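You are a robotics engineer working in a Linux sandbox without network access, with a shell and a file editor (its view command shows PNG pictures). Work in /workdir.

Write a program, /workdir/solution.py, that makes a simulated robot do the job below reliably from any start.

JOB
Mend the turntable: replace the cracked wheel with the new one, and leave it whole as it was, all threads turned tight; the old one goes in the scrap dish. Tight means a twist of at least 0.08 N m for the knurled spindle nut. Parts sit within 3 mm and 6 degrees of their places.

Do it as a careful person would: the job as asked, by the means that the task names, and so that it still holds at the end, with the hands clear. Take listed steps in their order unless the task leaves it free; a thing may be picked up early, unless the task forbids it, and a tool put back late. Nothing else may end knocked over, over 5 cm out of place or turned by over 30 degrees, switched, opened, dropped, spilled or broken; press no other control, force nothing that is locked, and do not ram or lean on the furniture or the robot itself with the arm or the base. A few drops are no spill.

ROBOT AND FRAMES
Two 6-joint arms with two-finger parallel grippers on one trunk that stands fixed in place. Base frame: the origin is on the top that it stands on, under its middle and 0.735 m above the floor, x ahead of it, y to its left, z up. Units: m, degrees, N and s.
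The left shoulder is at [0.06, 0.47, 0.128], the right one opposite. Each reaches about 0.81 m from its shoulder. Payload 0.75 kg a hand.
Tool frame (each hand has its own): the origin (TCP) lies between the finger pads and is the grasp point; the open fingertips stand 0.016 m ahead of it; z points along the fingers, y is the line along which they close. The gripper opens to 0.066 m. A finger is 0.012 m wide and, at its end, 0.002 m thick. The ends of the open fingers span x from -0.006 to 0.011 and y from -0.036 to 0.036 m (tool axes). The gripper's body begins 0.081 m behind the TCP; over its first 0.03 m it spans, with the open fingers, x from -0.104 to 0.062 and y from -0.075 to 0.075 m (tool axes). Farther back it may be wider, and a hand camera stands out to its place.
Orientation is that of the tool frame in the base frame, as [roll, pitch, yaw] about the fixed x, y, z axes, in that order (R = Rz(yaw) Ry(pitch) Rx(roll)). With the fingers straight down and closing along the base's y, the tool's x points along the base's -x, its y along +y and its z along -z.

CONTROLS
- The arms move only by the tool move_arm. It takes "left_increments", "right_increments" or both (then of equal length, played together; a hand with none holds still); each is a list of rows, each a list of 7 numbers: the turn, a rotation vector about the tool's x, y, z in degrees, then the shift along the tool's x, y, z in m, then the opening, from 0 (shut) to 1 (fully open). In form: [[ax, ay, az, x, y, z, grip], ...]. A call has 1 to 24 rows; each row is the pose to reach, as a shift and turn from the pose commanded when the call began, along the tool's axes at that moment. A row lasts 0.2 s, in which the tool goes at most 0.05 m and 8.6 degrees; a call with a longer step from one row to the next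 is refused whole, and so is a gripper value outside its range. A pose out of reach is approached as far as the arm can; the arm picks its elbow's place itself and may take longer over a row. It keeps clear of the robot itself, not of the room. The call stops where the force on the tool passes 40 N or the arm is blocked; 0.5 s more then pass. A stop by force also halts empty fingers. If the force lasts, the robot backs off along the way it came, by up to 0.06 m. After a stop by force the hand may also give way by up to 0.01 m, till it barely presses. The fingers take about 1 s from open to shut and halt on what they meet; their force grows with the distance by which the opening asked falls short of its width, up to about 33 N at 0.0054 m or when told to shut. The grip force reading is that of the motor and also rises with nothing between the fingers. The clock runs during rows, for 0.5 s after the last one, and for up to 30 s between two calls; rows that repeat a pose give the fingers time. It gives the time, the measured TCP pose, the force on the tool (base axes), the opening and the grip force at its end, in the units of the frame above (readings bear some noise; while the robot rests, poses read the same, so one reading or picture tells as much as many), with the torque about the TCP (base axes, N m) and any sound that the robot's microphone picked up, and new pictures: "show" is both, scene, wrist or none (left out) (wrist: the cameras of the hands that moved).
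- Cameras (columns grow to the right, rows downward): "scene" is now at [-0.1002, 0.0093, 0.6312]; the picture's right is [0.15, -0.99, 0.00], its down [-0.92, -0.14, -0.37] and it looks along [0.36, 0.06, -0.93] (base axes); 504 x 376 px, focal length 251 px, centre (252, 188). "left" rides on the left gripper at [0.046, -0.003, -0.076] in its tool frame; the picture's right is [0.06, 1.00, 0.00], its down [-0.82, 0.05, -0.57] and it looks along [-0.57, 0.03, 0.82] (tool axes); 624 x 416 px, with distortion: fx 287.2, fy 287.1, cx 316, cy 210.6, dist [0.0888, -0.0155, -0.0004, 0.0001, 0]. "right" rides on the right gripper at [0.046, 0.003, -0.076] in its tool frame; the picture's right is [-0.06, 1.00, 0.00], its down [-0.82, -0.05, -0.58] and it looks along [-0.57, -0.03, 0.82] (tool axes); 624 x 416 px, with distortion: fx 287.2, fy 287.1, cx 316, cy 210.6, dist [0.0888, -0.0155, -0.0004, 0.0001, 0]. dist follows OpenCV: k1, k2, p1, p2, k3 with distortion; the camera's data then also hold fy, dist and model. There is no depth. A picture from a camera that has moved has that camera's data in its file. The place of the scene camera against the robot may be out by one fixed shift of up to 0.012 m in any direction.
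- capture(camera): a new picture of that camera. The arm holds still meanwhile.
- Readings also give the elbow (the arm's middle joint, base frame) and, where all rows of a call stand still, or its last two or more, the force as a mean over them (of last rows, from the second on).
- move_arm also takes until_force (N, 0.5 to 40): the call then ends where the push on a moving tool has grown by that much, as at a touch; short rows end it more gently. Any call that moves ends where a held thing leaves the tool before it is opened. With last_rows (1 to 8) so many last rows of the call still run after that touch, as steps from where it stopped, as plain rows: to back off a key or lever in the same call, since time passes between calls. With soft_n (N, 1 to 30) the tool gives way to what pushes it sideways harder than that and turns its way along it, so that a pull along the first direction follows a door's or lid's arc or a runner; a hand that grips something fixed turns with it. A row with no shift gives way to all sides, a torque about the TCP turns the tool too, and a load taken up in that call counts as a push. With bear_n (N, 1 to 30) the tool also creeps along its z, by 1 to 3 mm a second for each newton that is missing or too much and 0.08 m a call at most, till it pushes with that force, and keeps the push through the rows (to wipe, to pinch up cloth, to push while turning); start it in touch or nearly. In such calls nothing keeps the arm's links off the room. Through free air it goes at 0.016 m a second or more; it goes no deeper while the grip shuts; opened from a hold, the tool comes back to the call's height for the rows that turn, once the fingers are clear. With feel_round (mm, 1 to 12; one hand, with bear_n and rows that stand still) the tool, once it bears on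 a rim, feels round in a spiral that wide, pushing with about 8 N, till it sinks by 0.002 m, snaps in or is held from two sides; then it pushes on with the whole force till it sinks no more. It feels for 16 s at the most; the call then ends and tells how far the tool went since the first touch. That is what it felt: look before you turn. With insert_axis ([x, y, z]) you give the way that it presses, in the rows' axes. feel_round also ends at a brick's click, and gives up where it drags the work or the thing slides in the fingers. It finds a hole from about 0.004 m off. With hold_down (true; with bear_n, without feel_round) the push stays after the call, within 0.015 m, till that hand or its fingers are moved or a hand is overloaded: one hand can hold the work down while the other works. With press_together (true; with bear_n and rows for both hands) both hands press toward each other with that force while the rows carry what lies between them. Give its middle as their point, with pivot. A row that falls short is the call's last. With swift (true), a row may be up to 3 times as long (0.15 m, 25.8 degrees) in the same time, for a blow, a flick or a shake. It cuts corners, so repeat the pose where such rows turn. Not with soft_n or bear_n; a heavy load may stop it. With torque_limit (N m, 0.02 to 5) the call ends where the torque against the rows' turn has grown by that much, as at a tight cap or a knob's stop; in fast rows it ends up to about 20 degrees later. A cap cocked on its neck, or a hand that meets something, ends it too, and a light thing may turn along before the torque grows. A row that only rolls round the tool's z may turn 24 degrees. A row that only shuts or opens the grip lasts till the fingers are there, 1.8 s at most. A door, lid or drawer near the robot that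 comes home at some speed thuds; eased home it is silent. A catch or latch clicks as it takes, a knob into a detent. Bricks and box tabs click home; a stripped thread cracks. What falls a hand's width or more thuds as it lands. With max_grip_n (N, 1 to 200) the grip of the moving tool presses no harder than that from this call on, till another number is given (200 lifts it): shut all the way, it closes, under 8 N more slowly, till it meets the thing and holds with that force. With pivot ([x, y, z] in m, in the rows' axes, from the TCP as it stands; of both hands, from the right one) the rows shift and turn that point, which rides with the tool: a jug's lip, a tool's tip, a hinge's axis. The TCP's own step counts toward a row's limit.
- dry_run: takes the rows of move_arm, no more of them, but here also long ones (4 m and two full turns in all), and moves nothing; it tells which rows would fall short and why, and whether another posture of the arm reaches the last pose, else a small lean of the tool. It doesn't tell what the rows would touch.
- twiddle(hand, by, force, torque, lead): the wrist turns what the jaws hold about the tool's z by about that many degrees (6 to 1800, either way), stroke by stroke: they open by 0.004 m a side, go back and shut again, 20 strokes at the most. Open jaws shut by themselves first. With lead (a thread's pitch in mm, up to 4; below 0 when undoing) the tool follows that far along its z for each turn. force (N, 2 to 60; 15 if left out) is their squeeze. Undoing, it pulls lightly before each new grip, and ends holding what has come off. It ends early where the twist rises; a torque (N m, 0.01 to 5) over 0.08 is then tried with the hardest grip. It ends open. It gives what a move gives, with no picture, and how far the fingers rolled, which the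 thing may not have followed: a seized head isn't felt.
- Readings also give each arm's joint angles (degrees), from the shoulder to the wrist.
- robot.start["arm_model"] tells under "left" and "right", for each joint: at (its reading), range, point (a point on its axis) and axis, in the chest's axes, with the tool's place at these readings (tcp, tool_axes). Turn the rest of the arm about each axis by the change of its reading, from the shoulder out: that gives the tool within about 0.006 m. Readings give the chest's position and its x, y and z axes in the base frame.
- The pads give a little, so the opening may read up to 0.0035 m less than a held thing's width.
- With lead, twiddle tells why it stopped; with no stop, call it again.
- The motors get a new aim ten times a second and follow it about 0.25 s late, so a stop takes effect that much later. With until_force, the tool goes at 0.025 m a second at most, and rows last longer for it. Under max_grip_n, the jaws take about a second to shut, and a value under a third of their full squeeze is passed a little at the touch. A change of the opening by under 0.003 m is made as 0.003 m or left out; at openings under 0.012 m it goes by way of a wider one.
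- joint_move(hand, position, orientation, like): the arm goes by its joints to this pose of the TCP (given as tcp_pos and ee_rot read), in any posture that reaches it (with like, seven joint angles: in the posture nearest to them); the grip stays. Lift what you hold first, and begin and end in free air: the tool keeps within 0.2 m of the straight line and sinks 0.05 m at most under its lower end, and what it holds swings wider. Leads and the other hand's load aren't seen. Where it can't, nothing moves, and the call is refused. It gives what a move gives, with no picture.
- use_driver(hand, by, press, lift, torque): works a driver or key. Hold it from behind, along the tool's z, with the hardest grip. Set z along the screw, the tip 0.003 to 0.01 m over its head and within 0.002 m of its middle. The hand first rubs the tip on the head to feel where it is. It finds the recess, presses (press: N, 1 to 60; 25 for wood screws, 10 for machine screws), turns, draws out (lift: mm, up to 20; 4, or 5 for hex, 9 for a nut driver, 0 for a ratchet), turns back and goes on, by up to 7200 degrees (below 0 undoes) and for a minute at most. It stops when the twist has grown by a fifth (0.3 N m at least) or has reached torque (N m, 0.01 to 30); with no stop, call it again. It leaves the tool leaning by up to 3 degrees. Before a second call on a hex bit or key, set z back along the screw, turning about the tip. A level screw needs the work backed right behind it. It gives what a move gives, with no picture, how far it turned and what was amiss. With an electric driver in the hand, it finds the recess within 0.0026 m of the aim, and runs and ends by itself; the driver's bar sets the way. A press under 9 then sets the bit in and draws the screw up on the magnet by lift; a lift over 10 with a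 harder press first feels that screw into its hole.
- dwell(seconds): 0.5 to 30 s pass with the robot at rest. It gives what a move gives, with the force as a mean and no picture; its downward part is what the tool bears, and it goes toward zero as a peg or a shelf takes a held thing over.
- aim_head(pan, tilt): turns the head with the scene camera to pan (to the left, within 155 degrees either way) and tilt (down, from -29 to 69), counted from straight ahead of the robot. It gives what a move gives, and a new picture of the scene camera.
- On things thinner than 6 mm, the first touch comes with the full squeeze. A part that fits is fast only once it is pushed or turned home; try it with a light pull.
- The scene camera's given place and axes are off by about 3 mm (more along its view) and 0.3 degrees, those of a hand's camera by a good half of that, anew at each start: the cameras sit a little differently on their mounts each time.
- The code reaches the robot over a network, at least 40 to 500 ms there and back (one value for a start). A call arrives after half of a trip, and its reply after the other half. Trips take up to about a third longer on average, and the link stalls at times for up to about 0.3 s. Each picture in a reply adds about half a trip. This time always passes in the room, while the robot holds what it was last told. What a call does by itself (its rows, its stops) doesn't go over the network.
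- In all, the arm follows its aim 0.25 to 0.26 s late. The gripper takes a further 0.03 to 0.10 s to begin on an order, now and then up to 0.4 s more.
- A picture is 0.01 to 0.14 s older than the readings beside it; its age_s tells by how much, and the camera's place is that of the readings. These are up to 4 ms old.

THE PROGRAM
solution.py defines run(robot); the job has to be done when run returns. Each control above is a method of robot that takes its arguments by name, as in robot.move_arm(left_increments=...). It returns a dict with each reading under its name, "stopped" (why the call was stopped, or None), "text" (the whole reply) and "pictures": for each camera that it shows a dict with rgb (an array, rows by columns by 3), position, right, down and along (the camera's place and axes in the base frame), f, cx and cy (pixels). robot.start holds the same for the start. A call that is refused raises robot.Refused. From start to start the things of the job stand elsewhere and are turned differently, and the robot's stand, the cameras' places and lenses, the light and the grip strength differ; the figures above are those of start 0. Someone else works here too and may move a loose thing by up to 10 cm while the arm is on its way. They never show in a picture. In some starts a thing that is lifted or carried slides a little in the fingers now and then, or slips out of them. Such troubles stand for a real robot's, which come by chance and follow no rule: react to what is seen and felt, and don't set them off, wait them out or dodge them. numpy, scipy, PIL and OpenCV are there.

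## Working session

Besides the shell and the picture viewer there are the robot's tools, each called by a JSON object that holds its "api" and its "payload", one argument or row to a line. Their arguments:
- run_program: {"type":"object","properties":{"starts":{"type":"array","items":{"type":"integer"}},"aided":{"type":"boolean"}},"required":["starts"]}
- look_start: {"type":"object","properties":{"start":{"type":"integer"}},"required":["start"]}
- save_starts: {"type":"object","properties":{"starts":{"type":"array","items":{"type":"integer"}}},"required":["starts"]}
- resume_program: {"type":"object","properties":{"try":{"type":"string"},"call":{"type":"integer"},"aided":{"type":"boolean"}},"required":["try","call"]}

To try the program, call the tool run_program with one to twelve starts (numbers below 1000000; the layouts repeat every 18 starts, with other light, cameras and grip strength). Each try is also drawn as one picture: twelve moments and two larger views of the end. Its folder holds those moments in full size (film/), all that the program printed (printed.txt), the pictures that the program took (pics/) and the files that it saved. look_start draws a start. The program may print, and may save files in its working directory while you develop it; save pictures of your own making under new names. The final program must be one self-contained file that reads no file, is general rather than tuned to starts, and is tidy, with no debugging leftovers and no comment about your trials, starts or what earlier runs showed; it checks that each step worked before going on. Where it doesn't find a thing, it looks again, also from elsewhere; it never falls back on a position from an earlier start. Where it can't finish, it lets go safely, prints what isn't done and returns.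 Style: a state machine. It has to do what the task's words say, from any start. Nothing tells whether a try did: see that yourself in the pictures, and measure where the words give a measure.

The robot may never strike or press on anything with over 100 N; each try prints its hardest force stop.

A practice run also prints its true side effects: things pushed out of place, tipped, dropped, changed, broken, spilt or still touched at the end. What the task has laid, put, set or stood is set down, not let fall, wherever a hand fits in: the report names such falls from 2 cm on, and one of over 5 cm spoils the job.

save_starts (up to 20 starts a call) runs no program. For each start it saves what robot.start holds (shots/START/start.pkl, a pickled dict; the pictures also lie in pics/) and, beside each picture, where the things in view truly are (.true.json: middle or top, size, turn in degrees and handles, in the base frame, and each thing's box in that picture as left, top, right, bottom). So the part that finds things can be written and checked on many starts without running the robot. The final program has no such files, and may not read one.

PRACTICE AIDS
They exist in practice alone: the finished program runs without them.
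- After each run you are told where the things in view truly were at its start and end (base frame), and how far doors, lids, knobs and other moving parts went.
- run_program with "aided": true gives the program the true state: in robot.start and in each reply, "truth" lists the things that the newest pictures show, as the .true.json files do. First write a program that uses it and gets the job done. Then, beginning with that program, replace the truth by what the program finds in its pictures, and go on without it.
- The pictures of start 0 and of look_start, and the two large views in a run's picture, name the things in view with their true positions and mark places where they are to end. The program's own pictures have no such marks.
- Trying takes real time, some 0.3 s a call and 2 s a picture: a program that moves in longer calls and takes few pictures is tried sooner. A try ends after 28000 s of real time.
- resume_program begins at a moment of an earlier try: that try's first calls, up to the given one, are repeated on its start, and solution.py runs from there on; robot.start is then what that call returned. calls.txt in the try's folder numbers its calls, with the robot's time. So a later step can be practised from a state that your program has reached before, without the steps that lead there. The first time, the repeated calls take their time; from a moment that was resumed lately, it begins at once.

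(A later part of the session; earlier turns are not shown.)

View /workdir/o.png

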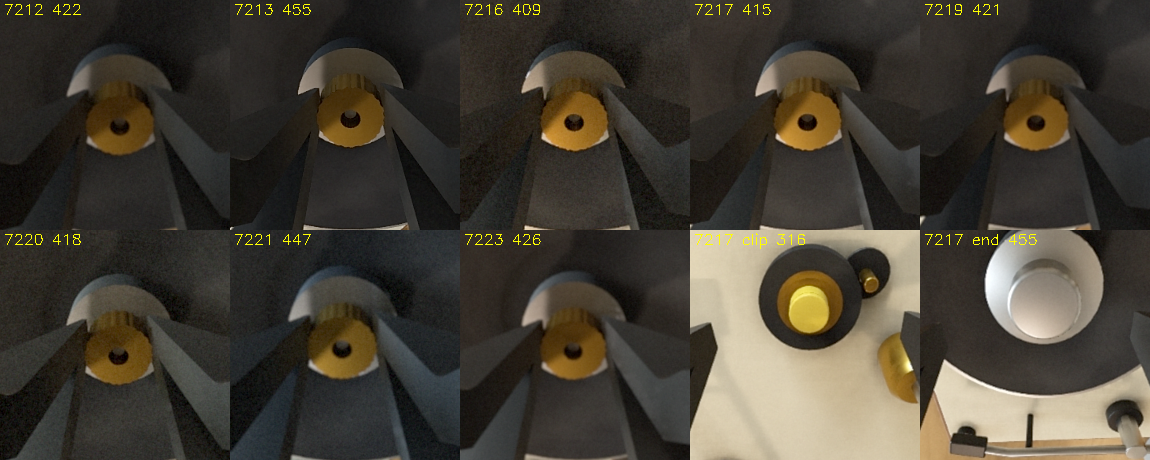

